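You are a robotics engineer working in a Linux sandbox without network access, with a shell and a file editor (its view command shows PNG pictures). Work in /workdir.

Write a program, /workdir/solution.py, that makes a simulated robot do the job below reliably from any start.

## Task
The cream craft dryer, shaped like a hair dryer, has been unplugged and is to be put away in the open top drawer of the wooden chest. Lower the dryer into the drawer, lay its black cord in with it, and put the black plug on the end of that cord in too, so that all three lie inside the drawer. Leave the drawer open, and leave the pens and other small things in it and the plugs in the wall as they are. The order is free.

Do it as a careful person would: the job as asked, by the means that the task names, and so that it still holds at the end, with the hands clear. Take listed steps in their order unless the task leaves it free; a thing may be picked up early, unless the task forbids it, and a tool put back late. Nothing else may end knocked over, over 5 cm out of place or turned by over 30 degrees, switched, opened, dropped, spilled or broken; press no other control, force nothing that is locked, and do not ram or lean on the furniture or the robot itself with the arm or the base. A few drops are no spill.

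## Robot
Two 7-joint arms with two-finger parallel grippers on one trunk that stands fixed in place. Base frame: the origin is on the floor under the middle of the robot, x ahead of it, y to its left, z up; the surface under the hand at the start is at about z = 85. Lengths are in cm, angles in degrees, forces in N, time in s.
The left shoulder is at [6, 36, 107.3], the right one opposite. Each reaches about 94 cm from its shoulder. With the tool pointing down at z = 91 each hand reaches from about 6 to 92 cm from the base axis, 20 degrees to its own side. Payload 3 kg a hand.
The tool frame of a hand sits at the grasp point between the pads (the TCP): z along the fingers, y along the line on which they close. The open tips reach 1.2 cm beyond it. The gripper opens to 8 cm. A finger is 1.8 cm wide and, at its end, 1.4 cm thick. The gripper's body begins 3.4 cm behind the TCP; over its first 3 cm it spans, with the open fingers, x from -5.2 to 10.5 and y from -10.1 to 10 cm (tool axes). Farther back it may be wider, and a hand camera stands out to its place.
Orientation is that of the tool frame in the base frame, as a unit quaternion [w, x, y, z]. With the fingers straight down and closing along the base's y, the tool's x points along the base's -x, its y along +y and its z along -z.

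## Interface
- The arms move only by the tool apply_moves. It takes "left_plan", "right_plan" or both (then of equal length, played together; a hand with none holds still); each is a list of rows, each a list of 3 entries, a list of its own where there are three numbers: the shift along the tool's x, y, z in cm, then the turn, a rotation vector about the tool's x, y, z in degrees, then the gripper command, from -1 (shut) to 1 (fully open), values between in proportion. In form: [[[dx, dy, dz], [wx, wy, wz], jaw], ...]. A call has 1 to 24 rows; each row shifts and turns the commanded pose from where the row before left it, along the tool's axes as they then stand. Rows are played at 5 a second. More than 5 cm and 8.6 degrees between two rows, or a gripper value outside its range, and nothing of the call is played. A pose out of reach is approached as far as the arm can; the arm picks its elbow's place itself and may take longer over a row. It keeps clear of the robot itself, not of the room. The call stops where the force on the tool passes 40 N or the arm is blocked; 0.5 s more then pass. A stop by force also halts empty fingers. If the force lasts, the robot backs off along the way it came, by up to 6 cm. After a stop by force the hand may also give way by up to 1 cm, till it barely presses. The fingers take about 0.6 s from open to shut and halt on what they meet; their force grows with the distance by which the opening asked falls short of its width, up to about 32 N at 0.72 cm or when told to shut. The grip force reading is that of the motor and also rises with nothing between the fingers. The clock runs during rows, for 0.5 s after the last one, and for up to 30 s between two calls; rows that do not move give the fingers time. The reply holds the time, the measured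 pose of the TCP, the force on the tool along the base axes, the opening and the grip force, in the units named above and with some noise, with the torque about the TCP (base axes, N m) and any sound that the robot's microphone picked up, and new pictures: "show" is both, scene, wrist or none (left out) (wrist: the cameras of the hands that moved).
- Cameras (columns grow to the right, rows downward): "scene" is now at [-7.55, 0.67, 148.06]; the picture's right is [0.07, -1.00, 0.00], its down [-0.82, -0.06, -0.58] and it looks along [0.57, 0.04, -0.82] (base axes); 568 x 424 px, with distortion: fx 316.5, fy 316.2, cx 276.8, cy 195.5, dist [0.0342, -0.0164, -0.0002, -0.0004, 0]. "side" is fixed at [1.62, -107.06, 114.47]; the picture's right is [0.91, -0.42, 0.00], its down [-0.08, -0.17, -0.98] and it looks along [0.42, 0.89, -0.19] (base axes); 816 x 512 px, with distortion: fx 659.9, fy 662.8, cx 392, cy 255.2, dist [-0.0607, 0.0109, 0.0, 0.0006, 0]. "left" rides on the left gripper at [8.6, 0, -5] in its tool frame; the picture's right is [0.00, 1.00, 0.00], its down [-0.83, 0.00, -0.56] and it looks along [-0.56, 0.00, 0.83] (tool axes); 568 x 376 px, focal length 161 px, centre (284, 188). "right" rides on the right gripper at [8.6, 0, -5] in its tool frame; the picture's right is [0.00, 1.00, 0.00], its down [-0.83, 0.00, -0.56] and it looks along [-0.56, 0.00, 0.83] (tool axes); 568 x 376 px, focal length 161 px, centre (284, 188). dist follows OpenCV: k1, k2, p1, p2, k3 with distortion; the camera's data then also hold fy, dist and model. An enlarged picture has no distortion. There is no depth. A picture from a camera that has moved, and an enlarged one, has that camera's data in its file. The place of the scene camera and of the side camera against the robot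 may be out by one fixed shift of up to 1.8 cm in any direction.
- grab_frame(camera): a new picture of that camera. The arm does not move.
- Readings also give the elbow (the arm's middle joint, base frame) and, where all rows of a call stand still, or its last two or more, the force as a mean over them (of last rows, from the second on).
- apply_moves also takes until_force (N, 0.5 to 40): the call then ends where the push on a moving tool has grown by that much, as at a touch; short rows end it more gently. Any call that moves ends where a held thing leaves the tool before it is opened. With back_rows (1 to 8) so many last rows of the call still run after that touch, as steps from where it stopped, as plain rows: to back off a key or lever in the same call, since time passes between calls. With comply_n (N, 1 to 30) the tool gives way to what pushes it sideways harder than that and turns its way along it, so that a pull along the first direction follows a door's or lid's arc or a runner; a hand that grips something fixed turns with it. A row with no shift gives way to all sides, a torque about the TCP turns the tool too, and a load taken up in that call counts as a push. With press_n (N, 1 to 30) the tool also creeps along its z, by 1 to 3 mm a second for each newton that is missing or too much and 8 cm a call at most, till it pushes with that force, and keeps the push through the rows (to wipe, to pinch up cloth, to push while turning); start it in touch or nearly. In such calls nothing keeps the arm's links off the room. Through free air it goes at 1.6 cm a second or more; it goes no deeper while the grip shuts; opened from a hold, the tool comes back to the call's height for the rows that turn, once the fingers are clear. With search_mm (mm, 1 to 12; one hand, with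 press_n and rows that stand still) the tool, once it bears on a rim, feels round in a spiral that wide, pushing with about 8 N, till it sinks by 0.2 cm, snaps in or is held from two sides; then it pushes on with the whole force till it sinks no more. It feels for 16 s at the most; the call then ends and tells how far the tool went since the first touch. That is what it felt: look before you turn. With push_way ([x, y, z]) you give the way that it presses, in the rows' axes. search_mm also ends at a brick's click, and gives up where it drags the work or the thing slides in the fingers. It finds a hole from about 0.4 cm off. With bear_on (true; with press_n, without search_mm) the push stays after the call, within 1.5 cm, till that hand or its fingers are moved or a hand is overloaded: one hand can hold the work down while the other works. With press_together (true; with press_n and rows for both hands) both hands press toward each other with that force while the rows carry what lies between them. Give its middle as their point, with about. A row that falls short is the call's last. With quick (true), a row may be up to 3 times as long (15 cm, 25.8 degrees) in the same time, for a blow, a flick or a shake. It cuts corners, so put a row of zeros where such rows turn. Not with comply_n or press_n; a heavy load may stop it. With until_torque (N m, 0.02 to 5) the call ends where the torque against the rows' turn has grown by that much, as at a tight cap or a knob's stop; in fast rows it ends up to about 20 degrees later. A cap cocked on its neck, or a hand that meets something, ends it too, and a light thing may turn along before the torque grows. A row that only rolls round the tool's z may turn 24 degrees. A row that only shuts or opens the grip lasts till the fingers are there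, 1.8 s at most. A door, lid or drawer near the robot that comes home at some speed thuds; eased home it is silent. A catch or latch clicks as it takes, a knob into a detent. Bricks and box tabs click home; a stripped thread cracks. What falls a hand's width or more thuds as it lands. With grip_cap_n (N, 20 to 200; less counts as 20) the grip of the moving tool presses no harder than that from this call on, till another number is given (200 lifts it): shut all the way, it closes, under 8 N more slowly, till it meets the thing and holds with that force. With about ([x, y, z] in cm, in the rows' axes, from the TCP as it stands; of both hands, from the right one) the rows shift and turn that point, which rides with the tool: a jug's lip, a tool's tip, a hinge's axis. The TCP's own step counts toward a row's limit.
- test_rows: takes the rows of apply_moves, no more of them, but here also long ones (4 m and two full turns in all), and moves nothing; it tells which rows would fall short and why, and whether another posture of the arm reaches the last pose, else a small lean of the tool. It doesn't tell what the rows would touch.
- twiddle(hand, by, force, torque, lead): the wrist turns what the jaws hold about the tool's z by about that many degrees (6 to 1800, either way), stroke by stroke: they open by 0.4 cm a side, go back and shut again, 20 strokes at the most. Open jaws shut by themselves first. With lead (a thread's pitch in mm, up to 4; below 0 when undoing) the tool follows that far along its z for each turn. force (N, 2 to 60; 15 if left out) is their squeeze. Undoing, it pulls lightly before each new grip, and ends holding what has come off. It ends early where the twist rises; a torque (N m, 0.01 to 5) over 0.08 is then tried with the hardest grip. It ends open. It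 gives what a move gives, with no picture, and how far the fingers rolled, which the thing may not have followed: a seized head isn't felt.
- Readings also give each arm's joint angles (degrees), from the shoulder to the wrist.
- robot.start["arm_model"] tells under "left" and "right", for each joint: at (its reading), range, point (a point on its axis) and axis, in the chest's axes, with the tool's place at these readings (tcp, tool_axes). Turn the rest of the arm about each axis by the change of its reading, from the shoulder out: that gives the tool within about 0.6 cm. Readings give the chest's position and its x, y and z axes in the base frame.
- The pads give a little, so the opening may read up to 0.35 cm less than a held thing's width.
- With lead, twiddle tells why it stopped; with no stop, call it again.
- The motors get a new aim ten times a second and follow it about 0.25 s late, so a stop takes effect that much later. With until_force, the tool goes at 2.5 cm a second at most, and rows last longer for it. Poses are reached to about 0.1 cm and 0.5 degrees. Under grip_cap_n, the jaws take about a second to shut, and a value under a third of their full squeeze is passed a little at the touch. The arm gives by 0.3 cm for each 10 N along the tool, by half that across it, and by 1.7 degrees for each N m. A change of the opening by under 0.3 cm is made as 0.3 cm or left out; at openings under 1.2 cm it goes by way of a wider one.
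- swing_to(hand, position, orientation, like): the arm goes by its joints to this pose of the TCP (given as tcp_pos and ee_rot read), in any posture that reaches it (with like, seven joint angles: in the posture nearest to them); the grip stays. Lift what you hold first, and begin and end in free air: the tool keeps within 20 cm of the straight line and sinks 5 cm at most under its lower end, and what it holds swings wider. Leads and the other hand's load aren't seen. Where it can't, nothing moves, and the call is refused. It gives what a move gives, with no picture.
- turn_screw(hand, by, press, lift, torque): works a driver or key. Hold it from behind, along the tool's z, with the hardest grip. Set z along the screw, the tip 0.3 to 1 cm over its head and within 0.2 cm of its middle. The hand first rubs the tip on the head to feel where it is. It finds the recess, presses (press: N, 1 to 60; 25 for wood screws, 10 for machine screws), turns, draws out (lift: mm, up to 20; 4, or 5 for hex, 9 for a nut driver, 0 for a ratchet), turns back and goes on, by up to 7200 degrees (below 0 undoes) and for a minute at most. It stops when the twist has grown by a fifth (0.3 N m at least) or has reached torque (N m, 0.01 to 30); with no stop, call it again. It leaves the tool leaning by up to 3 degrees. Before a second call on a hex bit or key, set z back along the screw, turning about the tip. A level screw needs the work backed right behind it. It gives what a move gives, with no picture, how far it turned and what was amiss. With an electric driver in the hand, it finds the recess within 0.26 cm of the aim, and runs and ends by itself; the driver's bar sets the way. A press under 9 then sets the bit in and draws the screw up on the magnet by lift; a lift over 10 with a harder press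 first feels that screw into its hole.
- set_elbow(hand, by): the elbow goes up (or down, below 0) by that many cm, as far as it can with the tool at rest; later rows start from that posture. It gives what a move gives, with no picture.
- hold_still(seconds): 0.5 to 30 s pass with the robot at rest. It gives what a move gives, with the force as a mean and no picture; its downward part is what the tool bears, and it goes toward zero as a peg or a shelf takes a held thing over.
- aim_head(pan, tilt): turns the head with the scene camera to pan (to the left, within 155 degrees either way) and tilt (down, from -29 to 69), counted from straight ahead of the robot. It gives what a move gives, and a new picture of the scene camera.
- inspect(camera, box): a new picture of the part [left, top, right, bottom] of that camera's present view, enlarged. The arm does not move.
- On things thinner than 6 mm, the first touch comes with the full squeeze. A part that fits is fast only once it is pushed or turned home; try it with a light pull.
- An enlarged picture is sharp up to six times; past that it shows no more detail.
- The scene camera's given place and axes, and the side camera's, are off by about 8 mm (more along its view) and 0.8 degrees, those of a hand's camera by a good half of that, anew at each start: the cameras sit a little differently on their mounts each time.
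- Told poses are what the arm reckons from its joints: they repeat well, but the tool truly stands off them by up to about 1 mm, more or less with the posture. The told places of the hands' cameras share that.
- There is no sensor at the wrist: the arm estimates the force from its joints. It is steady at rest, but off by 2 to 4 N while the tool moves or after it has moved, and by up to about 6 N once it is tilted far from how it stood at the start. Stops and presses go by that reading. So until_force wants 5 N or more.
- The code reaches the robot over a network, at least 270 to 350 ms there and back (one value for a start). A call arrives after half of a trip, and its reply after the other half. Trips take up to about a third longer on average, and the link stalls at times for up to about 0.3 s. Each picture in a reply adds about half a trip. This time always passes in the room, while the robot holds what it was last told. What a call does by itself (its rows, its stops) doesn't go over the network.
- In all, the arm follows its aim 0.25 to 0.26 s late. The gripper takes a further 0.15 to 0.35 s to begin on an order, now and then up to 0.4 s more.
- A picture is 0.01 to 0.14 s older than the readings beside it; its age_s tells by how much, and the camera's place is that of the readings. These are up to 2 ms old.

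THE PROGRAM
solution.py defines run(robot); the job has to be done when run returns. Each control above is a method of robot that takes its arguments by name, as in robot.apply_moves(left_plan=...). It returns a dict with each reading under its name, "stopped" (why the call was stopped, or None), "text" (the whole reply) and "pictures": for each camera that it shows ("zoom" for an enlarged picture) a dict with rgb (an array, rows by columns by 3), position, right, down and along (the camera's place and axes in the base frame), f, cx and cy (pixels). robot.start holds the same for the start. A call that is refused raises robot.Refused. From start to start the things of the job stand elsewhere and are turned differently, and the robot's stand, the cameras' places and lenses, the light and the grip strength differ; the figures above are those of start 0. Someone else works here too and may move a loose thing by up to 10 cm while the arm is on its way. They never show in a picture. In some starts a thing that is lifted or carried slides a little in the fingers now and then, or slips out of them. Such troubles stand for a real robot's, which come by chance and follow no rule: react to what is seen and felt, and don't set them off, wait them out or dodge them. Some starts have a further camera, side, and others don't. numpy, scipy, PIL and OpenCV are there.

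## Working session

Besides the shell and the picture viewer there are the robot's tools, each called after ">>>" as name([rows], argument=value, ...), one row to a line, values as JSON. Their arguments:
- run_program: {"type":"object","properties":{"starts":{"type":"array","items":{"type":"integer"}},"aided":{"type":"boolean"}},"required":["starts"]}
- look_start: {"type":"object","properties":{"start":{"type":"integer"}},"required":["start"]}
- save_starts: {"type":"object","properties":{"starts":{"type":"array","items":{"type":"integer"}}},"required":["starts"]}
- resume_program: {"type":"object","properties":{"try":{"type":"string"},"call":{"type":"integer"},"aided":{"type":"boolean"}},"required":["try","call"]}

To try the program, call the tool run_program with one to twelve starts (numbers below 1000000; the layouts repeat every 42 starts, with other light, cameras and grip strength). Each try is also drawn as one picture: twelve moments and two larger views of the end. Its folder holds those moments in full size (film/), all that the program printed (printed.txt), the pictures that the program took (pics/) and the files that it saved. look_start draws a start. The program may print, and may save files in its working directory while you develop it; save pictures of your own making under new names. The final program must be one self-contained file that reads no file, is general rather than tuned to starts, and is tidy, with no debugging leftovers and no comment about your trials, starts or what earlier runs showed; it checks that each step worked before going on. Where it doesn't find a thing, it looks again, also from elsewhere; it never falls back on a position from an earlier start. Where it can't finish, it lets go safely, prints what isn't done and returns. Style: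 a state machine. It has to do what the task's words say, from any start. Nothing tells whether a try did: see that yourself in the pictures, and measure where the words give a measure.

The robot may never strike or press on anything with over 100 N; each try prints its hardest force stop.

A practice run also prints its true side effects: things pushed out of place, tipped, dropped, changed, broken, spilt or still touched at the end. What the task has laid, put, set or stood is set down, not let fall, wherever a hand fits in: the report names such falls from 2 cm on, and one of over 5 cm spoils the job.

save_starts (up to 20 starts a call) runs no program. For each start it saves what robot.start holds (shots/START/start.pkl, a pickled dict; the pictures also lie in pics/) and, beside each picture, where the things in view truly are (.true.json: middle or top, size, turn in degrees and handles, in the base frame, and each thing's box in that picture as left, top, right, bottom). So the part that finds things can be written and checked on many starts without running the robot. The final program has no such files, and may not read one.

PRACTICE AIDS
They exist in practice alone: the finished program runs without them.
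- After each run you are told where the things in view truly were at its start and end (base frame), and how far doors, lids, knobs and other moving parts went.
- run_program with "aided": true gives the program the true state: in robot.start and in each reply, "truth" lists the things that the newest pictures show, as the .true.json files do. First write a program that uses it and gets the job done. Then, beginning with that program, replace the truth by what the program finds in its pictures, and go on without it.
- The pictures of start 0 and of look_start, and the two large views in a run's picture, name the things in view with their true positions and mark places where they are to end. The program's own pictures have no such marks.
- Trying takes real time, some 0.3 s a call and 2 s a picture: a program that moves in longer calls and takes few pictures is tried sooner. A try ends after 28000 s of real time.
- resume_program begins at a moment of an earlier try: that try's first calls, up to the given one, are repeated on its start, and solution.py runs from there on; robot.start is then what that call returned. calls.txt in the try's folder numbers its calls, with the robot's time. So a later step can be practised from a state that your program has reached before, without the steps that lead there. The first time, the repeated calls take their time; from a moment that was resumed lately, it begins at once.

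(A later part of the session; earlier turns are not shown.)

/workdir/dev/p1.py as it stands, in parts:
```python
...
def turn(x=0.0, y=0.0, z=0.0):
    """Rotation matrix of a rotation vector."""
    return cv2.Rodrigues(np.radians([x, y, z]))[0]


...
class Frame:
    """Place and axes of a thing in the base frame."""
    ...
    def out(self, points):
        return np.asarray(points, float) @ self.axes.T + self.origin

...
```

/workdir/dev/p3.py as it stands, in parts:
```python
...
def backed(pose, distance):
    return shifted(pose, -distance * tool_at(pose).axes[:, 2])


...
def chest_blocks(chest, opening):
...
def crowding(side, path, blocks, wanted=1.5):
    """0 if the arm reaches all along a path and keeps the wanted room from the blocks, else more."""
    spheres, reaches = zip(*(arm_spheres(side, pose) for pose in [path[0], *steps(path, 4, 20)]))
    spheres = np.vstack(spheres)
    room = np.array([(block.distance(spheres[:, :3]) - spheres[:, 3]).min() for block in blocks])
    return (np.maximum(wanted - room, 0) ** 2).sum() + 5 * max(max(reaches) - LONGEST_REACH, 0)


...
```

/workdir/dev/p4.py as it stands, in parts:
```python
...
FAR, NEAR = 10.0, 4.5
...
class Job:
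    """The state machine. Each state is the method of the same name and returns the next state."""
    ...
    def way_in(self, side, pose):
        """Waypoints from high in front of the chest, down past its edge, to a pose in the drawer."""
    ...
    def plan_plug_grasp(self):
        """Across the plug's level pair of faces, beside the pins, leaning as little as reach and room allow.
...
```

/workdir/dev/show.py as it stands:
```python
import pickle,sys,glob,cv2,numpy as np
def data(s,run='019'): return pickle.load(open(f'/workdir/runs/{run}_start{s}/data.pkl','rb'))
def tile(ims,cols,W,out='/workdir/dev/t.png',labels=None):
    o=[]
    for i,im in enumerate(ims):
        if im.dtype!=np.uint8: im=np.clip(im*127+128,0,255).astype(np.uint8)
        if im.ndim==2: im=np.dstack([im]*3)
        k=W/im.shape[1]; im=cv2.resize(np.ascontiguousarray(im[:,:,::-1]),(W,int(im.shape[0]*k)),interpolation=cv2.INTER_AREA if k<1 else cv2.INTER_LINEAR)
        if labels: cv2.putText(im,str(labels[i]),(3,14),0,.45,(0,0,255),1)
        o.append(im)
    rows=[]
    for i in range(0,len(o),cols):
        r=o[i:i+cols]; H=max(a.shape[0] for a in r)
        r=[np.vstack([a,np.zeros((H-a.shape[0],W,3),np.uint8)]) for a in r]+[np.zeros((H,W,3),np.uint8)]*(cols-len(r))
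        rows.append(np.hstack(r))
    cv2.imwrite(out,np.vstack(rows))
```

>>> run_program(starts=[420,421,422,423,424,425,426,427,428,429,430,431])

```text
start 420: the program ran to its end; ended at 137 s after 60 calls; force stops 0; side effects: none; picture: runs/052_start420/film.png
truly, at the start (base frame, cm): craft dryer middle [77.5, -15.1, 90.9], turned 0.0 degrees; top craft chest drawer inside top [49.2, 10.0, 63.6], turned -90.0 degrees; craft dryer cord middle [58.2, -11.3, 84.8]; craft dryer plug middle [56.4, 14.1, 87.1], turned 18.0 degrees; dryer switch middle [73.8, -17.8, 91.5], slid to 0.0 (shut 0.0, open 1.4); light box power button middle [63.8, -24.5, 87.2], slid to -0.0 (shut 0.0, open 0.2); light box middle [77.8, -8.0, 86.1], turned -90.0 degrees; rubber stamp middle [65.0, 50.0, 88.9], turned 0.0 degrees; desk lamp middle [80.9, 40.0, 107.8], turned -90.0 degrees; light box plug middle [103.8, -24.0, 100.0], turned -90.0 degrees; top craft chest drawer middle [42.5, 10.0, 68.1], slid to 30.0 (shut 0.0, open 39.3); light box cord middle [100.0, -19.0, 87.8]; pencil middle [40.5, 31.2, 63.9], turned -121.0 degrees; desk fan vanes middle [81.1, -59.0, 111.5], turned to 0.0 degrees (shut 0.0, open 180.0); desk lamp switch middle [88.1, 35.3, 87.2], slid to -0.0 (shut 0.0, open 0.2); art brush middle [61.3, 18.5, 64.0], turned -89.0 degrees
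truly, at the end (base frame, cm): craft dryer middle [50.0, -12.4, 67.1], turned -4.0 degrees; top craft chest drawer inside top [49.2, 10.0, 63.6], turned -90.0 degrees; craft dryer cord middle [47.1, 4.9, 65.0]; craft dryer plug middle [50.4, 35.4, 65.4], turned 21.0 degrees; rubber stamp middle [65.0, 50.0, 88.9], turned 0.0 degrees
truly, parts that move: dryer switch slides from 0 (shut) to 14 (open) mm: 0 at the start, 0 to 0 on the way, 0 at the end; light box power button slides from 0 (shut) to 2 (open) mm: -0 at the start, -0 to -0 on the way, -0 at the end; top craft chest drawer slides from 0 (shut) to 393 (open) mm: 300 at the start, 300 to 300 on the way, 300 at the end; desk fan vanes turns from 0 (shut) to 180 (open) degrees: 0 at the start, 0 to 0 on the way, 0 at the end; desk lamp switch slides from 0 (shut) to 2 (open) mm: -0 at the start, -0 to -0 on the way, -0 at the end
Done: the dryer, its cord and its plug lie inside the drawer.

start 421: the program ran to its end; ended at 161 s after 67 calls; force stops 0; side effects: none; picture: runs/052_start421/film.png
truly, at the start (base frame, cm): craft dryer middle [82.5, -5.1, 90.9], turned 0.0 degrees; top craft chest drawer inside top [54.2, 20.0, 63.6], turned -90.0 degrees; craft dryer cord middle [65.6, 4.4, 87.3]; craft dryer plug middle [77.6, 32.4, 86.9], turned 21.0 degrees; light box power button middle [68.8, -14.5, 87.2], slid to -0.0 (shut 0.0, open 0.2); dryer switch middle [78.8, -7.8, 91.5], slid to 0.0 (shut 0.0, open 1.4); rubber stamp middle [70.0, 60.0, 88.9], turned 0.0 degrees; light box middle [82.8, 2.0, 86.1], turned -90.0 degrees; desk lamp middle [85.9, 50.0, 107.8], turned -90.0 degrees; desk lamp switch middle [93.1, 45.3, 87.2], slid to -0.0 (shut 0.0, open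 0.2); top craft chest drawer middle [47.5, 20.0, 68.1], slid to 30.0 (shut 0.0, open 39.3); art brush middle [66.3, 28.5, 64.0], turned -89.0 degrees; desk fan vanes middle [86.1, -49.0, 111.5], turned to 0.0 degrees (shut 0.0, open 180.0); pencil middle [45.5, 41.2, 63.9], turned -121.0 degrees
truly, at the end (base frame, cm): craft dryer middle [54.4, -2.4, 67.2], turned 0.0 degrees; top craft chest drawer inside top [54.2, 20.0, 63.6], turned -90.0 degrees; craft dryer cord middle [46.5, 13.0, 65.0]; craft dryer plug middle [55.1, 45.8, 65.5], turned 72.0 degrees
truly, parts that move: light box power button slides from 0 (shut) to 2 (open) mm: -0 at the start, -0 to -0 on the way, -0 at the end; dryer switch slides from 0 (shut) to 14 (open) mm: 0 at the start, 0 to 0 on the way, 0 at the end; desk lamp switch slides from 0 (shut) to 2 (open) mm: -0 at the start, -0 to -0 on the way, -0 at the end; top craft chest drawer slides from 0 (shut) to 393 (open) mm: 300 at the start, 300 to 300 on the way, 300 at the end; desk fan vanes turns from 0 (shut) to 180 (open) degrees: 0 at the start, 0 to 0 on the way, 0 at the end; middle craft chest drawer slides from 0 (shut) to 393 (open) mm: 0 at the start, 0 to 0 on the way, 0 at the end
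Done: the dryer, its cord and its plug lie inside the drawer.

start 422: the program ran to its end; ended at 181 s after 79 calls; force stops 0; side effects: none; picture: runs/052_start422/film.png
truly, at the start (base frame, cm): craft dryer middle [82.5, -15.1, 90.9], turned 0.0 degrees; top craft chest drawer inside top [54.2, 10.0, 63.6], turned -90.0 degrees; craft dryer cord middle [73.1, 2.5, 87.1]; craft dryer plug middle [78.8, 23.9, 86.9], turned 99.0 degrees; light box power button middle [68.8, -24.5, 87.2], slid to -0.0 (shut 0.0, open 0.2); dryer switch middle [78.8, -17.8, 91.5], slid to 0.0 (shut 0.0, open 1.4); rubber stamp middle [70.0, 50.0, 88.9], turned 0.0 degrees; light box middle [82.8, -8.0, 86.1], turned -90.0 degrees; desk lamp middle [85.9, 40.0, 107.8], turned -90.0 degrees; top craft chest drawer middle [47.5, 10.0, 68.1], slid to 30.0 (shut 0.0, open 39.3); eraser middle [56.9, -17.1, 64.1], turned -91.0 degrees
truly, at the end (base frame, cm): craft dryer middle [54.2, -13.2, 67.2], turned 0.0 degrees; top craft chest drawer inside top [54.2, 10.0, 63.6], turned -90.0 degrees; craft dryer cord middle [48.5, 7.0, 64.3]; craft dryer plug middle [54.0, 32.3, 65.5], turned 121.0 degrees
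truly, parts that move: light box power button slides from 0 (shut) to 2 (open) mm: -0 at the start, -0 to -0 on the way, -0 at the end; dryer switch slides from 0 (shut) to 14 (open) mm: 0 at the start, 0 to 0 on the way, -0 at the end; top craft chest drawer slides from 0 (shut) to 393 (open) mm: 300 at the start, 300 to 300 on the way, 300 at the end; desk lamp switch slides from 0 (shut) to 2 (open) mm: -0 at the start, -0 to -0 on the way, -0 at the end; middle craft chest drawer slides from 0 (shut) to 393 (open) mm: 0 at the start, 0 to 0 on the way, 0 at the end
Done: the dryer, its cord and its plug lie inside the drawer.

start 423: the program ran to its end; ended at 177 s after 73 calls; force stops 0; side effects: none; picture: runs/052_start423/film.png
truly, at the start (base frame, cm): craft dryer middle [77.5, -10.1, 90.9], turned 0.0 degrees; top craft chest drawer inside top [49.2, 15.0, 63.6], turned -90.0 degrees; craft dryer cord middle [58.2, 4.8, 84.9]; craft dryer plug middle [58.6, 25.4, 87.0], turned 161.0 degrees; dryer switch middle [73.8, -12.8, 91.5], slid to 0.0 (shut 0.0, open 1.4); light box power button middle [63.8, -19.5, 87.2], slid to -0.0 (shut 0.0, open 0.2); light box middle [77.8, -3.0, 86.1], turned -90.0 degrees; rubber stamp middle [65.0, 55.0, 88.9], turned 0.0 degrees; desk lamp middle [80.9, 45.0, 107.8], turned -90.0 degrees; light box plug middle [103.8, -19.0, 100.0], turned -90.0 degrees; light box cord middle [100.0, -14.0, 87.8]; highlighter middle [61.1, -0.3, 64.4], turned -95.0 degrees; eraser middle [51.9, -12.1, 64.1], turned -91.0 degrees; desk lamp switch middle [88.1, 40.3, 87.2], slid to -0.0 (shut 0.0, open 0.2)
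truly, at the end (base frame, cm): craft dryer middle [49.8, -8.4, 67.2], turned 1.0 degrees; top craft chest drawer inside top [49.2, 15.0, 63.6], turned -90.0 degrees; craft dryer cord middle [39.2, 10.4, 64.3]; craft dryer plug middle [48.7, 38.0, 65.6], turned -161.0 degrees; rubber stamp middle [65.0, 55.0, 88.9], turned 0.0 degrees; pencil middle [40.1, 38.5, 63.9], turned -122.0 degrees
truly, parts that move: dryer switch slides from 0 (shut) to 14 (open) mm: 0 at the start, 0 to 0 on the way, 0 at the end; light box power button slides from 0 (shut) to 2 (open) mm: -0 at the start, -0 to -0 on the way, -0 at the end; desk lamp switch slides from 0 (shut) to 2 (open) mm: -0 at the start, -0 to -0 on the way, -0 at the end; top craft chest drawer slides from 0 (shut) to 393 (open) mm: 300 at the start, 300 to 300 on the way, 300 at the end; middle craft chest drawer slides from 0 (shut) to 393 (open) mm: 0 at the start, 0 to 0 on the way, 0 at the end
Done: the dryer, its cord and its plug lie inside the drawer.

start 424: the program ran to its end; ended at 167 s after 70 calls; force stops 0; side effects: none; picture: runs/052_start424/film.png
truly, at the start (base frame, cm): craft dryer middle [77.5, -5.1, 90.9], turned 0.0 degrees; top craft chest drawer inside top [49.2, 20.0, 63.6], turned -90.0 degrees; craft dryer cord middle [56.4, 3.4, 81.4]; craft dryer plug middle [56.4, 33.6, 86.9], turned -14.0 degrees; rubber stamp middle [65.0, 60.0, 88.9], turned 0.0 degrees; top craft chest drawer middle [42.5, 20.0, 68.1], slid to 30.0 (shut 0.0, open 39.3); desk fan speed dial middle [78.3, -49.0, 89.7], turned to 0.0 degrees (shut 0.0, open 120.0); desk fan vanes middle [81.1, -49.0, 111.5], turned to 0.0 degrees (shut 0.0, open 180.0); pencil middle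 [40.5, 41.2, 63.9], turned -121.0 degrees; desk lamp middle [80.9, 50.0, 107.8], turned -90.0 degrees; art brush middle [61.3, 28.5, 64.0], turned -89.0 degrees; paint palette middle [72.8, -81.0, 85.2], turned -85.0 degrees; marker pen middle [50.4, 14.4, 64.5], turned -88.0 degrees; desk fan middle [85.3, -49.0, 104.9], turned -90.0 degrees
truly, at the end (base frame, cm): craft dryer middle [49.4, -2.3, 67.2], turned 0.0 degrees; top craft chest drawer inside top [49.2, 20.0, 63.6], turned -90.0 degrees; craft dryer cord middle [43.3, 13.9, 66.3]; craft dryer plug middle [48.7, 45.4, 65.3], turned 38.0 degrees; rubber stamp middle [65.0, 60.0, 88.9], turned 0.0 degrees; pencil middle [40.5, 41.2, 63.9], turned -121.0 degrees
truly, parts that move: top craft chest drawer slides from 0 (shut) to 393 (open) mm: 300 at the start, 300 to 300 on the way, 300 at the end; desk fan speed dial turns from 0 (shut) to 120 (open) degrees: 0 at the start, 0 to 0 on the way, 0 at the end; desk fan vanes turns from 0 (shut) to 180 (open) degrees: 0 at the start, 0 to 0 on the way, 0 at the end; light box power button slides from 0 (shut) to 2 (open) mm: -0 at the start, -0 to -0 on the way, -0 at the end; dryer switch slides from 0 (shut) to 14 (open) mm: 0 at the start, 0 to 0 on the way, 0 at the end; desk lamp switch slides from 0 (shut) to 2 (open) mm: -0 at the start, -0 to -0 on the way, -0 at the end; middle craft chest drawer slides from 0 (shut) to 393 (open) mm: 0 at the start, 0 to 0 on the way, 0 at the end
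Done: the dryer, its cord and its plug lie inside the drawer.

start 425: the program ran to its end; ended at 145 s after 62 calls; force stops 0; side effects: none; picture: runs/052_start425/film.png
truly, at the start (base frame, cm): craft dryer middle [77.5, -10.1, 90.9], turned 0.0 degrees; top craft chest drawer inside top [49.2, 15.0, 63.6], turned -90.0 degrees; craft dryer cord middle [58.3, 4.6, 85.1]; craft dryer plug middle [59.8, 24.8, 87.1], turned 165.0 degrees; desk lamp middle [80.9, 45.0, 107.8], turned -90.0 degrees; rubber stamp middle [65.0, 55.0, 88.9], turned 0.0 degrees; desk lamp switch middle [88.1, 40.3, 87.2], slid to -0.0 (shut 0.0, open 0.2); desk fan vanes middle [81.1, -54.0, 111.5], turned to 0.0 degrees (shut 0.0, open 180.0); light box middle [77.8, -3.0, 86.1], turned -90.0 degrees; desk lamp cord middle [98.8, 25.9, 87.7]; art brush middle [61.3, 23.5, 64.0], turned -89.0 degrees; desk lamp plug middle [103.8, 21.0, 100.0], turned -90.0 degrees; desk fan speed dial middle [78.3, -54.0, 89.7], turned to 0.0 degrees (shut 0.0, open 120.0)
truly, at the end (base frame, cm): craft dryer middle [49.3, -7.1, 67.2], turned 0.0 degrees; top craft chest drawer inside top [49.2, 15.0, 63.6], turned -90.0 degrees; craft dryer cord middle [38.4, 11.4, 64.3]; craft dryer plug middle [48.0, 38.3, 65.6], turned -165.0 degrees; rubber stamp middle [65.0, 55.0, 88.9], turned 0.0 degrees; pencil middle [40.3, 39.9, 63.9], turned -125.0 degrees
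truly, parts that move: desk lamp switch slides from 0 (shut) to 2 (open) mm: -0 at the start, -0 to -0 on the way, -0 at the end; desk fan vanes turns from 0 (shut) to 180 (open) degrees: 0 at the start, 0 to 0 on the way, 0 at the end; desk fan speed dial turns from 0 (shut) to 120 (open) degrees: 0 at the start, 0 to 0 on the way, 0 at the end; light box power button slides from 0 (shut) to 2 (open) mm: -0 at the start, -0 to -0 on the way, -0 at the end; dryer switch slides from 0 (shut) to 14 (open) mm: 0 at the start, 0 to 0 on the way, 0 at the end; top craft chest drawer slides from 0 (shut) to 393 (open) mm: 300 at the start, 300 to 300 on the way, 300 at the end; middle craft chest drawer slides from 0 (shut) to 393 (open) mm: 0 at the start, 0 to 0 on the way, 0 at the end
Done: the dryer, its cord and its plug lie inside the drawer.

start 426: the program ran to its end; ended at 195 s after 87 calls; force stops 0; side effects: none; picture: runs/052_start426/film.png
truly, at the start (base frame, cm): craft dryer middle [77.5, -10.1, 90.9], turned 0.0 degrees; top craft chest drawer inside top [49.2, 15.0, 63.6], turned -90.0 degrees; craft dryer cord middle [73.5, 5.7, 87.2]; craft dryer plug middle [84.7, 28.4, 86.9], turned 86.0 degrees; dryer switch middle [73.8, -12.8, 91.5], slid to 0.0 (shut 0.0, open 1.4); light box power button middle [63.8, -19.5, 87.2], slid to -0.0 (shut 0.0, open 0.2); light box middle [77.8, -3.0, 86.1], turned -90.0 degrees; top craft chest drawer middle [42.5, 15.0, 68.1], slid to 30.0 (shut 0.0, open 39.3); rubber stamp middle [65.0, 55.0, 88.9], turned 0.0 degrees; light box plug middle [103.8, -19.0, 100.0], turned -90.0 degrees; desk fan vanes middle [81.1, -54.0, 111.5], turned to 0.0 degrees (shut 0.0, open 180.0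); marker pen middle [50.4, 9.4, 64.5], turned -88.0 degrees; pencil middle [40.5, 36.2, 63.9], turned -121.0 degrees; art brush middle [61.3, 23.5, 64.0], turned -89.0 degrees
truly, at the end (base frame, cm): craft dryer middle [49.4, -8.2, 67.2], turned 0.0 degrees; top craft chest drawer inside top [49.2, 15.0, 63.6], turned -90.0 degrees; craft dryer cord middle [44.2, 10.4, 64.2]; craft dryer plug middle [48.7, 38.8, 65.5], turned 97.0 degrees; rubber stamp middle [65.0, 55.0, 88.9], turned 0.0 degrees
truly, parts that move: dryer switch slides from 0 (shut) to 14 (open) mm: 0 at the start, 0 to 0 on the way, 0 at the end; light box power button slides from 0 (shut) to 2 (open) mm: -0 at the start, -0 to -0 on the way, -0 at the end; top craft chest drawer slides from 0 (shut) to 393 (open) mm: 300 at the start, 300 to 300 on the way, 300 at the end; desk fan vanes turns from 0 (shut) to 180 (open) degrees: 0 at the start, 0 to 0 on the way, 0 at the end; desk lamp switch slides from 0 (shut) to 2 (open) mm: -0 at the start, -0 to -0 on the way, -0 at the end
Done: the dryer, its cord and its plug lie inside the drawer.

start 427: the program ran to its end; ended at 143 s after 62 calls; force stops 0; side effects: none; picture: runs/052_start427/film.png
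truly, at the start (base frame, cm): craft dryer middle [77.5, -10.1, 90.9], turned 0.0 degrees; top craft chest drawer inside top [49.2, 15.0, 63.6], turned -90.0 degrees; craft dryer cord middle [57.1, 6.8, 84.2]; craft dryer plug middle [56.8, 37.1, 86.6], turned -114.0 degrees; dryer switch middle [73.8, -12.8, 91.5], slid to 0.0 (shut 0.0, open 1.4); light box power button middle [63.8, -19.5, 87.2], slid to -0.0 (shut 0.0, open 0.2); light box middle [77.8, -3.0, 86.1], turned -90.0 degrees; light box plug middle [103.8, -19.0, 100.0], turned -90.0 degrees; light box cord middle [100.0, -14.0, 87.8]; rubber stamp middle [65.0, 55.0, 88.9], turned 0.0 degrees; desk fan vanes middle [81.1, -54.0, 111.5], turned to 0.0 degrees (shut 0.0, open 180.0)
truly, at the end (base frame, cm): craft dryer middle [49.3, -7.8, 67.2], turned 1.0 degrees; top craft chest drawer inside top [49.2, 15.0, 63.6], turned -90.0 degrees; craft dryer cord middle [36.7, 9.9, 64.3]; craft dryer plug middle [49.9, 37.7, 65.6], turned -132.0 degrees; rubber stamp middle [65.0, 55.0, 88.9], turned 0.0 degrees; pencil middle [39.6, 38.1, 63.9], turned -135.0 degrees
truly, parts that move: dryer switch slides from 0 (shut) to 14 (open) mm: 0 at the start, 0 to 0 on the way, 0 at the end; light box power button slides from 0 (shut) to 2 (open) mm: -0 at the start, -0 to -0 on the way, -0 at the end; desk fan vanes turns from 0 (shut) to 180 (open) degrees: 0 at the start, 0 to 0 on the way, 0 at the end; top craft chest drawer slides from 0 (shut) to 393 (open) mm: 300 at the start, 300 to 300 on the way, 300 at the end; desk lamp switch slides from 0 (shut) to 2 (open) mm: -0 at the start, -0 to -0 on the way, -0 at the end
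Done: the dryer, its cord and its plug lie inside the drawer.

start 428: the program ran to its end; ended at 169 s after 73 calls; force stops 0; side effects: none; picture: runs/052_start428/film.png
truly, at the start (base frame, cm): craft dryer middle [77.5, -10.1, 90.9], turned 0.0 degrees; top craft chest drawer inside top [49.2, 15.0, 63.6], turned -90.0 degrees; craft dryer cord middle [66.4, 6.9, 87.0]; craft dryer plug middle [74.5, 26.5, 86.9], turned 138.0 degrees; dryer switch middle [73.8, -12.8, 91.5], slid to 0.0 (shut 0.0, open 1.4); light box power button middle [63.8, -19.5, 87.2], slid to -0.0 (shut 0.0, open 0.2); rubber stamp middle [65.0, 55.0, 88.9], turned 0.0 degrees; light box middle [77.8, -3.0, 86.1], turned -90.0 degrees; desk lamp middle [80.9, 45.0, 107.8], turned -90.0 degrees; pencil middle [40.5, 36.2, 63.9], turned -121.0 degrees; top craft chest drawer middle [42.5, 15.0, 68.1], slid to 30.0 (shut 0.0, open 39.3); desk fan vanes middle [81.1, -54.0, 111.5], turned to 0.0 degrees (shut 0.0, open 180.0); light box plug middle [103.8, -19.0, 100.0], turned -90.0 degrees; light box cord middle [100.0, -14.0, 87.8]; desk lamp switch middle [88.1, 40.3, 87.2], slid to -0.0 (shut 0.0, open 0.2); art brush middle [61.3, 23.5, 64.0], turned -89.0 degrees
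truly, at the end (base frame, cm): craft dryer middle [49.5, -8.1, 67.2], turned 1.0 degrees; top craft chest drawer inside top [49.2, 15.0, 63.6], turned -90.0 degrees; craft dryer cord middle [43.5, 12.1, 64.2]; craft dryer plug middle [50.8, 36.9, 65.5], turned 145.0 degrees; rubber stamp middle [65.0, 55.0, 88.9], turned 0.0 degrees
truly, parts that move: dryer switch slides from 0 (shut) to 14 (open) mm: 0 at the start, 0 to 0 on the way, 0 at the end; light box power button slides from 0 (shut) to 2 (open) mm: -0 at the start, -0 to -0 on the way, -0 at the end; top craft chest drawer slides from 0 (shut) to 393 (open) mm: 300 at the start, 300 to 300 on the way, 300 at the end; desk fan vanes turns from 0 (shut) to 180 (open) degrees: 0 at the start, 0 to 0 on the way, 0 at the end; desk lamp switch slides from 0 (shut) to 2 (open) mm: -0 at the start, -0 to -0 on the way, -0 at the end
Done: the dryer, its cord and its plug lie inside the drawer.

start 429: the program ran to its end; ended at 141 s after 60 calls; force stops 0; side effects: none; picture: runs/052_start429/film.png
truly, at the start (base frame, cm): craft dryer middle [77.5, -10.1, 90.9], turned 0.0 degrees; top craft chest drawer inside top [49.2, 15.0, 63.6], turned -90.0 degrees; craft dryer cord middle [62.7, -2.1, 86.9]; craft dryer plug middle [76.8, 26.2, 87.0], turned -1.0 degrees; light box power button middle [63.8, -19.5, 87.2], slid to -0.0 (shut 0.0, open 0.2); dryer switch middle [73.8, -12.8, 91.5], slid to 0.0 (shut 0.0, open 1.4); light box middle [77.8, -3.0, 86.1], turned -90.0 degrees; rubber stamp middle [65.0, 55.0, 88.9], turned 0.0 degrees; eraser middle [51.9, -12.1, 64.1], turned -91.0 degrees; desk lamp middle [80.9, 45.0, 107.8], turned -90.0 degrees; pencil middle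 [39.4, -2.8, 63.9], turned -99.0 degrees
truly, at the end (base frame, cm): craft dryer middle [49.4, -8.3, 67.2], turned 0.0 degrees; top craft chest drawer inside top [49.2, 15.0, 63.6], turned -90.0 degrees; craft dryer cord middle [43.4, 6.7, 64.8]; craft dryer plug middle [48.7, 38.8, 65.5], turned 58.0 degrees; rubber stamp middle [65.0, 55.0, 88.9], turned 0.0 degrees
truly, parts that move: light box power button slides from 0 (shut) to 2 (open) mm: -0 at the start, -0 to -0 on the way, -0 at the end; dryer switch slides from 0 (shut) to 14 (open) mm: 0 at the start, 0 to 0 on the way, 0 at the end; top craft chest drawer slides from 0 (shut) to 393 (open) mm: 300 at the start, 300 to 300 on the way, 300 at the end; desk lamp switch slides from 0 (shut) to 2 (open) mm: -0 at the start, -0 to -0 on the way, -0 at the end; middle craft chest drawer slides from 0 (shut) to 393 (open) mm: 0 at the start, 0 to 0 on the way, 0 at the end
Done: the dryer, its cord and its plug lie inside the drawer.

start 430: the program ran to its end; ended at 140 s after 63 calls; force stops 0; side effects: none; picture: runs/052_start430/film.png
truly, at the start (base frame, cm): craft dryer middle [82.5, -10.1, 90.9], turned 0.0 degrees; top craft chest drawer inside top [54.2, 15.0, 63.6], turned -90.0 degrees; craft dryer cord middle [61.5, 2.6, 82.0]; craft dryer plug middle [62.1, 28.8, 86.6], turned -113.0 degrees; rubber stamp middle [70.0, 55.0, 88.9], turned 0.0 degrees
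truly, at the end (base frame, cm): craft dryer middle [54.3, -7.6, 67.2], turned 0.0 degrees; top craft chest drawer inside top [54.2, 15.0, 63.6], turned -90.0 degrees; craft dryer cord middle [43.5, 9.9, 65.1]; craft dryer plug middle [55.8, 38.5, 65.6], turned -124.0 degrees
truly, parts that move: dryer switch slides from 0 (shut) to 14 (open) mm: 0 at the start, 0 to 0 on the way, 0 at the end; top craft chest drawer slides from 0 (shut) to 393 (open) mm: 300 at the start, 300 to 300 on the way, 300 at the end; light box power button slides from 0 (shut) to 2 (open) mm: -0 at the start, -0 to -0 on the way, -0 at the end; desk lamp switch slides from 0 (shut) to 2 (open) mm: -0 at the start, -0 to -0 on the way, -0 at the end; middle craft chest drawer slides from 0 (shut) to 393 (open) mm: 0 at the start, 0 to 0 on the way, 0 at the end
Done: the dryer, its cord and its plug lie inside the drawer.

start 431: the program ran to its end; ended at 207 s after 78 calls; force stops 0; side effects: dryer plug was dropped, not set down; craft dryer plug was let fall 26 cm into its place; picture: runs/052_start431/film.png
truly, at the start (base frame, cm): craft dryer middle [77.5, -10.1, 90.9], turned 0.0 degrees; top craft chest drawer inside top [49.2, 15.0, 63.6], turned -90.0 degrees; craft dryer cord middle [57.4, 1.5, 82.2]; craft dryer plug middle [63.1, 28.6, 86.9], turned -91.0 degrees; dryer switch middle [73.8, -12.8, 91.5], slid to 0.0 (shut 0.0, open 1.4); light box power button middle [63.8, -19.5, 87.2], slid to -0.0 (shut 0.0, open 0.2); light box middle [77.8, -3.0, 86.1], turned -90.0 degrees; rubber stamp middle [65.0, 55.0, 88.9], turned 0.0 degrees; top craft chest drawer middle [42.5, 15.0, 68.1], slid to 30.0 (shut 0.0, open 39.3); desk lamp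 middle [80.9, 45.0, 107.8], turned -90.0 degrees
truly, at the end (base frame, cm): craft dryer middle [49.3, -7.5, 67.2], turned 0.0 degrees; top craft chest drawer inside top [49.2, 15.0, 63.6], turned -90.0 degrees; craft dryer cord middle [41.6, 4.1, 65.2]; craft dryer plug middle [34.2, 33.8, 65.8], turned -104.0 degrees; rubber stamp middle [65.0, 55.0, 88.9], turned 0.0 degrees
truly, parts that move: dryer switch slides from 0 (shut) to 14 (open) mm: 0 at the start, 0 to 0 on the way, 0 at the end; light box power button slides from 0 (shut) to 2 (open) mm: -0 at the start, -0 to -0 on the way, -0 at the end; top craft chest drawer slides from 0 (shut) to 393 (open) mm: 300 at the start, 300 to 300 on the way, 300 at the end; desk lamp switch slides from 0 (shut) to 2 (open) mm: -0 at the start, -0 to -0 on the way, -0 at the end; middle craft chest drawer slides from 0 (shut) to 393 (open) mm: 0 at the start, 0 to 0 on the way, 0 at the end
Done: the dryer, its cord and its plug lie inside the drawer.
```

```bash
cd /workdir; cut -c1-60 runs/052_start431/calls.txt | sed -n 22,78p | paste - - -; ls runs/052_start431/pics | tr '\n' ' '
```

```text
22 43.7 s apply_moves	23 46.3 s apply_moves	24 47.5 s swing_to
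25 53.3 s apply_moves	26 53.6 s grab_frame	27 57.5 s apply_moves
28 57.9 s grab_frame	29 63.2 s apply_moves	30 65.4 s apply_moves
31 68.8 s apply_moves	32 76.0 s apply_moves	33 77.3 s hold_still
34 78.6 s apply_moves	35 80.4 s apply_moves	36 82.4 s apply_moves
37 83.9 s apply_moves	38 84.2 s grab_frame	39 84.9 s inspect
40 91.2 s apply_moves	41 101.3 s apply_moves	42 104.5 s apply_moves
43 105.8 s hold_still	44 107.6 s apply_moves	45 108.8 s apply_moves
46 110.0 s apply_moves	47 113.9 s apply_moves	48 115.5 s apply_moves
49 115.8 s grab_frame	50 122.3 s apply_moves	51 128.0 s apply_moves
52 129.5 s apply_moves	53 131.1 s swing_to	54 142.3 s apply_moves
55 142.7 s grab_frame	56 143.2 s inspect	57 148.0 s apply_moves
58 148.3 s grab_frame	59 148.9 s inspect	60 158.1 s apply_moves
61 160.4 s apply_moves	62 172.1 s apply_moves	63 172.4 s grab_frame
64 172.9 s inspect	65 178.0 s apply_moves	66 178.3 s grab_frame
67 178.9 s inspect	68 186.1 s apply_moves	69 191.1 s apply_moves
70 191.4 s grab_frame	71 192.1 s inspect	72 196.9 s apply_moves
73 197.3 s grab_frame	74 197.9 s grab_frame	75 200.9 s apply_moves
76 201.2 s grab_frame	77 201.8 s grab_frame	78 206.4 s apply_moves
000_left.json 000_left.png 000_right.json 000_right.png 000_scene.json 000_scene.png 000_side.json 000_side.png 002_scene.json 002_scene.png 004_left.json 004_left.png 005_right.json 005_right.png 008_left.json 008_left.png 009_right.json 009_right.png 011_left.json 011_left.png 012_right.json 012_right.png 015_zoom.json 015_zoom.png 018_left.json 018_left.png 019_zoom.json 019_zoom.png 022_left.json 022_left.png 023_zoom.json 023_zoom.png 033_right.json 033_right.png 035_right.json 035_right.png 049_left.json 049_left.png 050_zoom.json 050_zoom.png 064_right.json 064_right.png 073_left.json 073_left.png 074_zoom.json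 074_zoom.png 076_left.json 076_left.png 077_zoom.json 077_zoom.png 083_left.json 083_left.png 084_zoom.json 084_zoom.png 086_left.json 086_left.png 087_zoom.json 087_zoom.png 091_left.json 091_left.png 092_zoom.json 092_zoom.png 095_left.json 095_left.png 096_right.json 096_right.png 098_left.json 098_left.png 099_right.json 099_right.png 
```

View /workdir/runs/052_start431/film.png

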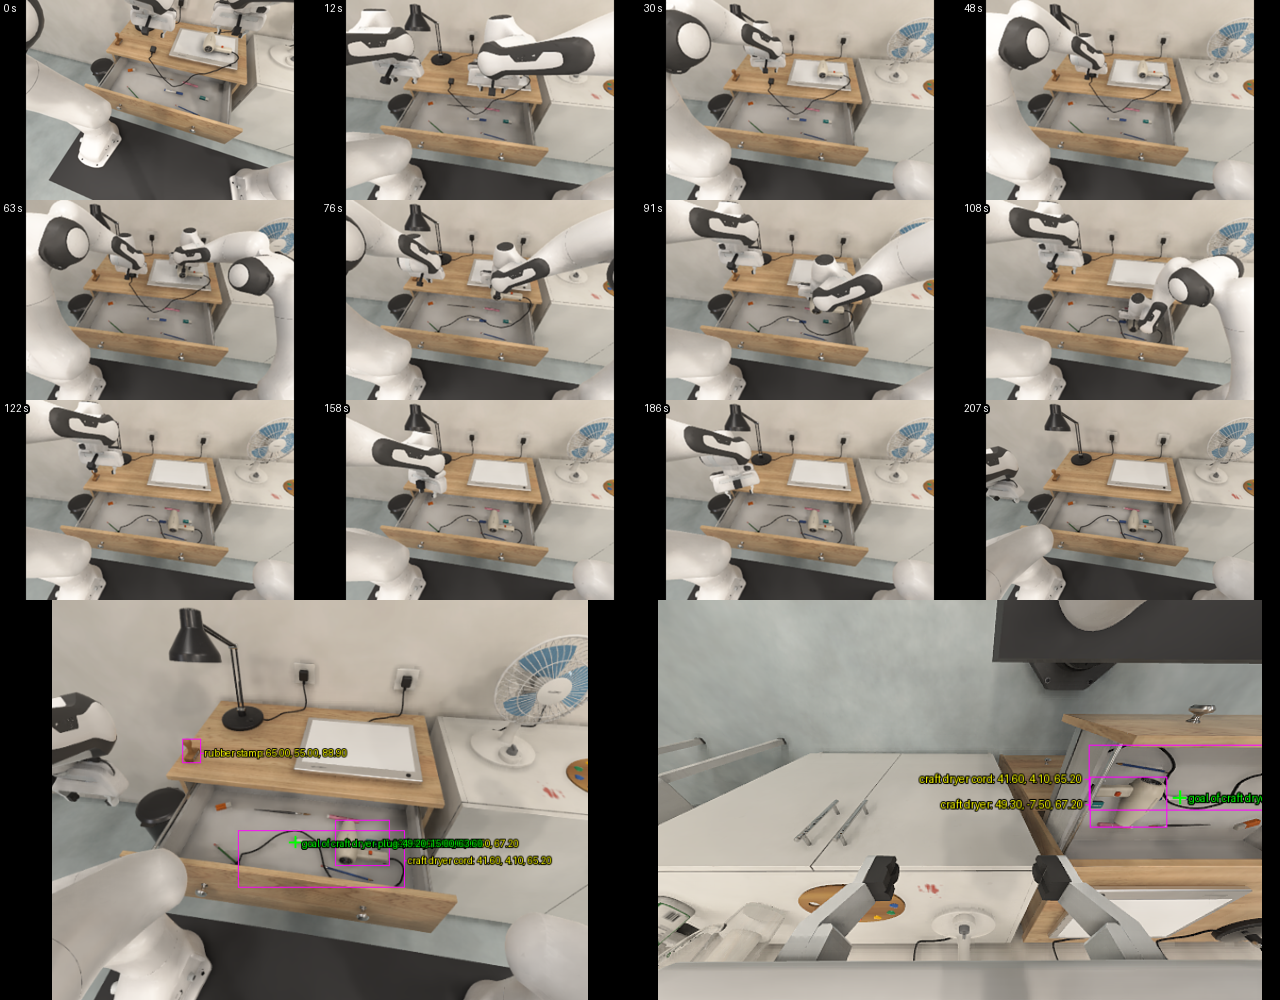

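```bash
cd /workdir/dev; python3 - <<'E'
from show import *
from PIL import Image
ims=[np.array(Image.open(f'../runs/052_start431/pics/{n}.png').convert('RGB')) for n in ('049_left','050_zoom','073_left','074_zoom','076_left','077_zoom','083_left','084_zoom','086_left','087_zoom')]
tile(ims,4,380,labels=['049','050','073','074','076','077','083','084','086','087'])
E
cat > g1.py <<'E'
exec(open('p1.py').read()+open('p2.py').read()+open('p3.py').read()+open('p4.py').read())
class R:
    start={'left_tcp_pos':[45,35,105],'left_ee_rot':[0,0,1,0],'right_tcp_pos':[28,-55,104],'right_ee_rot':[0,0,1,0]}
def job(ox=55,oy=15):
    j=Job(R()); j.chest=Frame((ox,oy,85),np.eye(3)); j.opening=26.0; j.blocks=chest_blocks(j.chest,j.opening); j.outside=set(); return j
if __name__=='__main__':
    import sys,time
    for x in (-23,-21,-19,-16,-10):
        row=[]
        for yaw in range(0,180,30):
            j=job(); j.lying['plug']=Frame(j.chest.out((x,18,-19.5)),turn(z=yaw)@turn(x=10)); t=time.time()
            g,o=j.plan_plug_grasp(); way=j.way_in('left',backed(g,FAR))+[g]
            row.append('%4.0f %3.0f %3.0f c%.1f'%(*g[3:],crowding('left',way,j.blocks,1.2)))
        print(x,' | '.join(row),'%.1fs'%(time.time()-t))
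E
python3 g1.py
```

```text
-23  -90   5   0 c38.7 |  -40 -20 -10 c20.6 |  -10   0   0 c18.5 | -180 -20  -5 c0.6 | -170 -20   5 c0.6 | -140 -20  20 c14.4 0.7s
-21  -70 -20 -15 c16.0 |  -40 -20  15 c9.3 |  -50 -20   5 c9.9 | -180 -20   0 c0.0 | -170 -20  -5 c0.0 | -140 -20  25 c5.6 0.9s
-19  -90 -20   0 c6.2 |  -40 -20  10 c0.4 |  -30 -20  15 c1.9 | -180 -15   0 c0.0 | -150 -20 -10 c0.0 | -140 -20 -10 c0.4 0.6s
-16  -70 -15  25 c0.0 |  -60 -15  25 c0.0 |  -30 -15  10 c0.0 |    0 -20   0 c0.0 |   30 -15 -10 c0.0 | -120 -15 -15 c0.0 0.9s
-10  -70   5 -15 c0.0 |  -60   5 -10 c0.0 |  -30   0   0 c0.0 |    0   0   0 c0.0 |   30   0   0 c0.0 | -120   5   0 c0.0 0.9s
```

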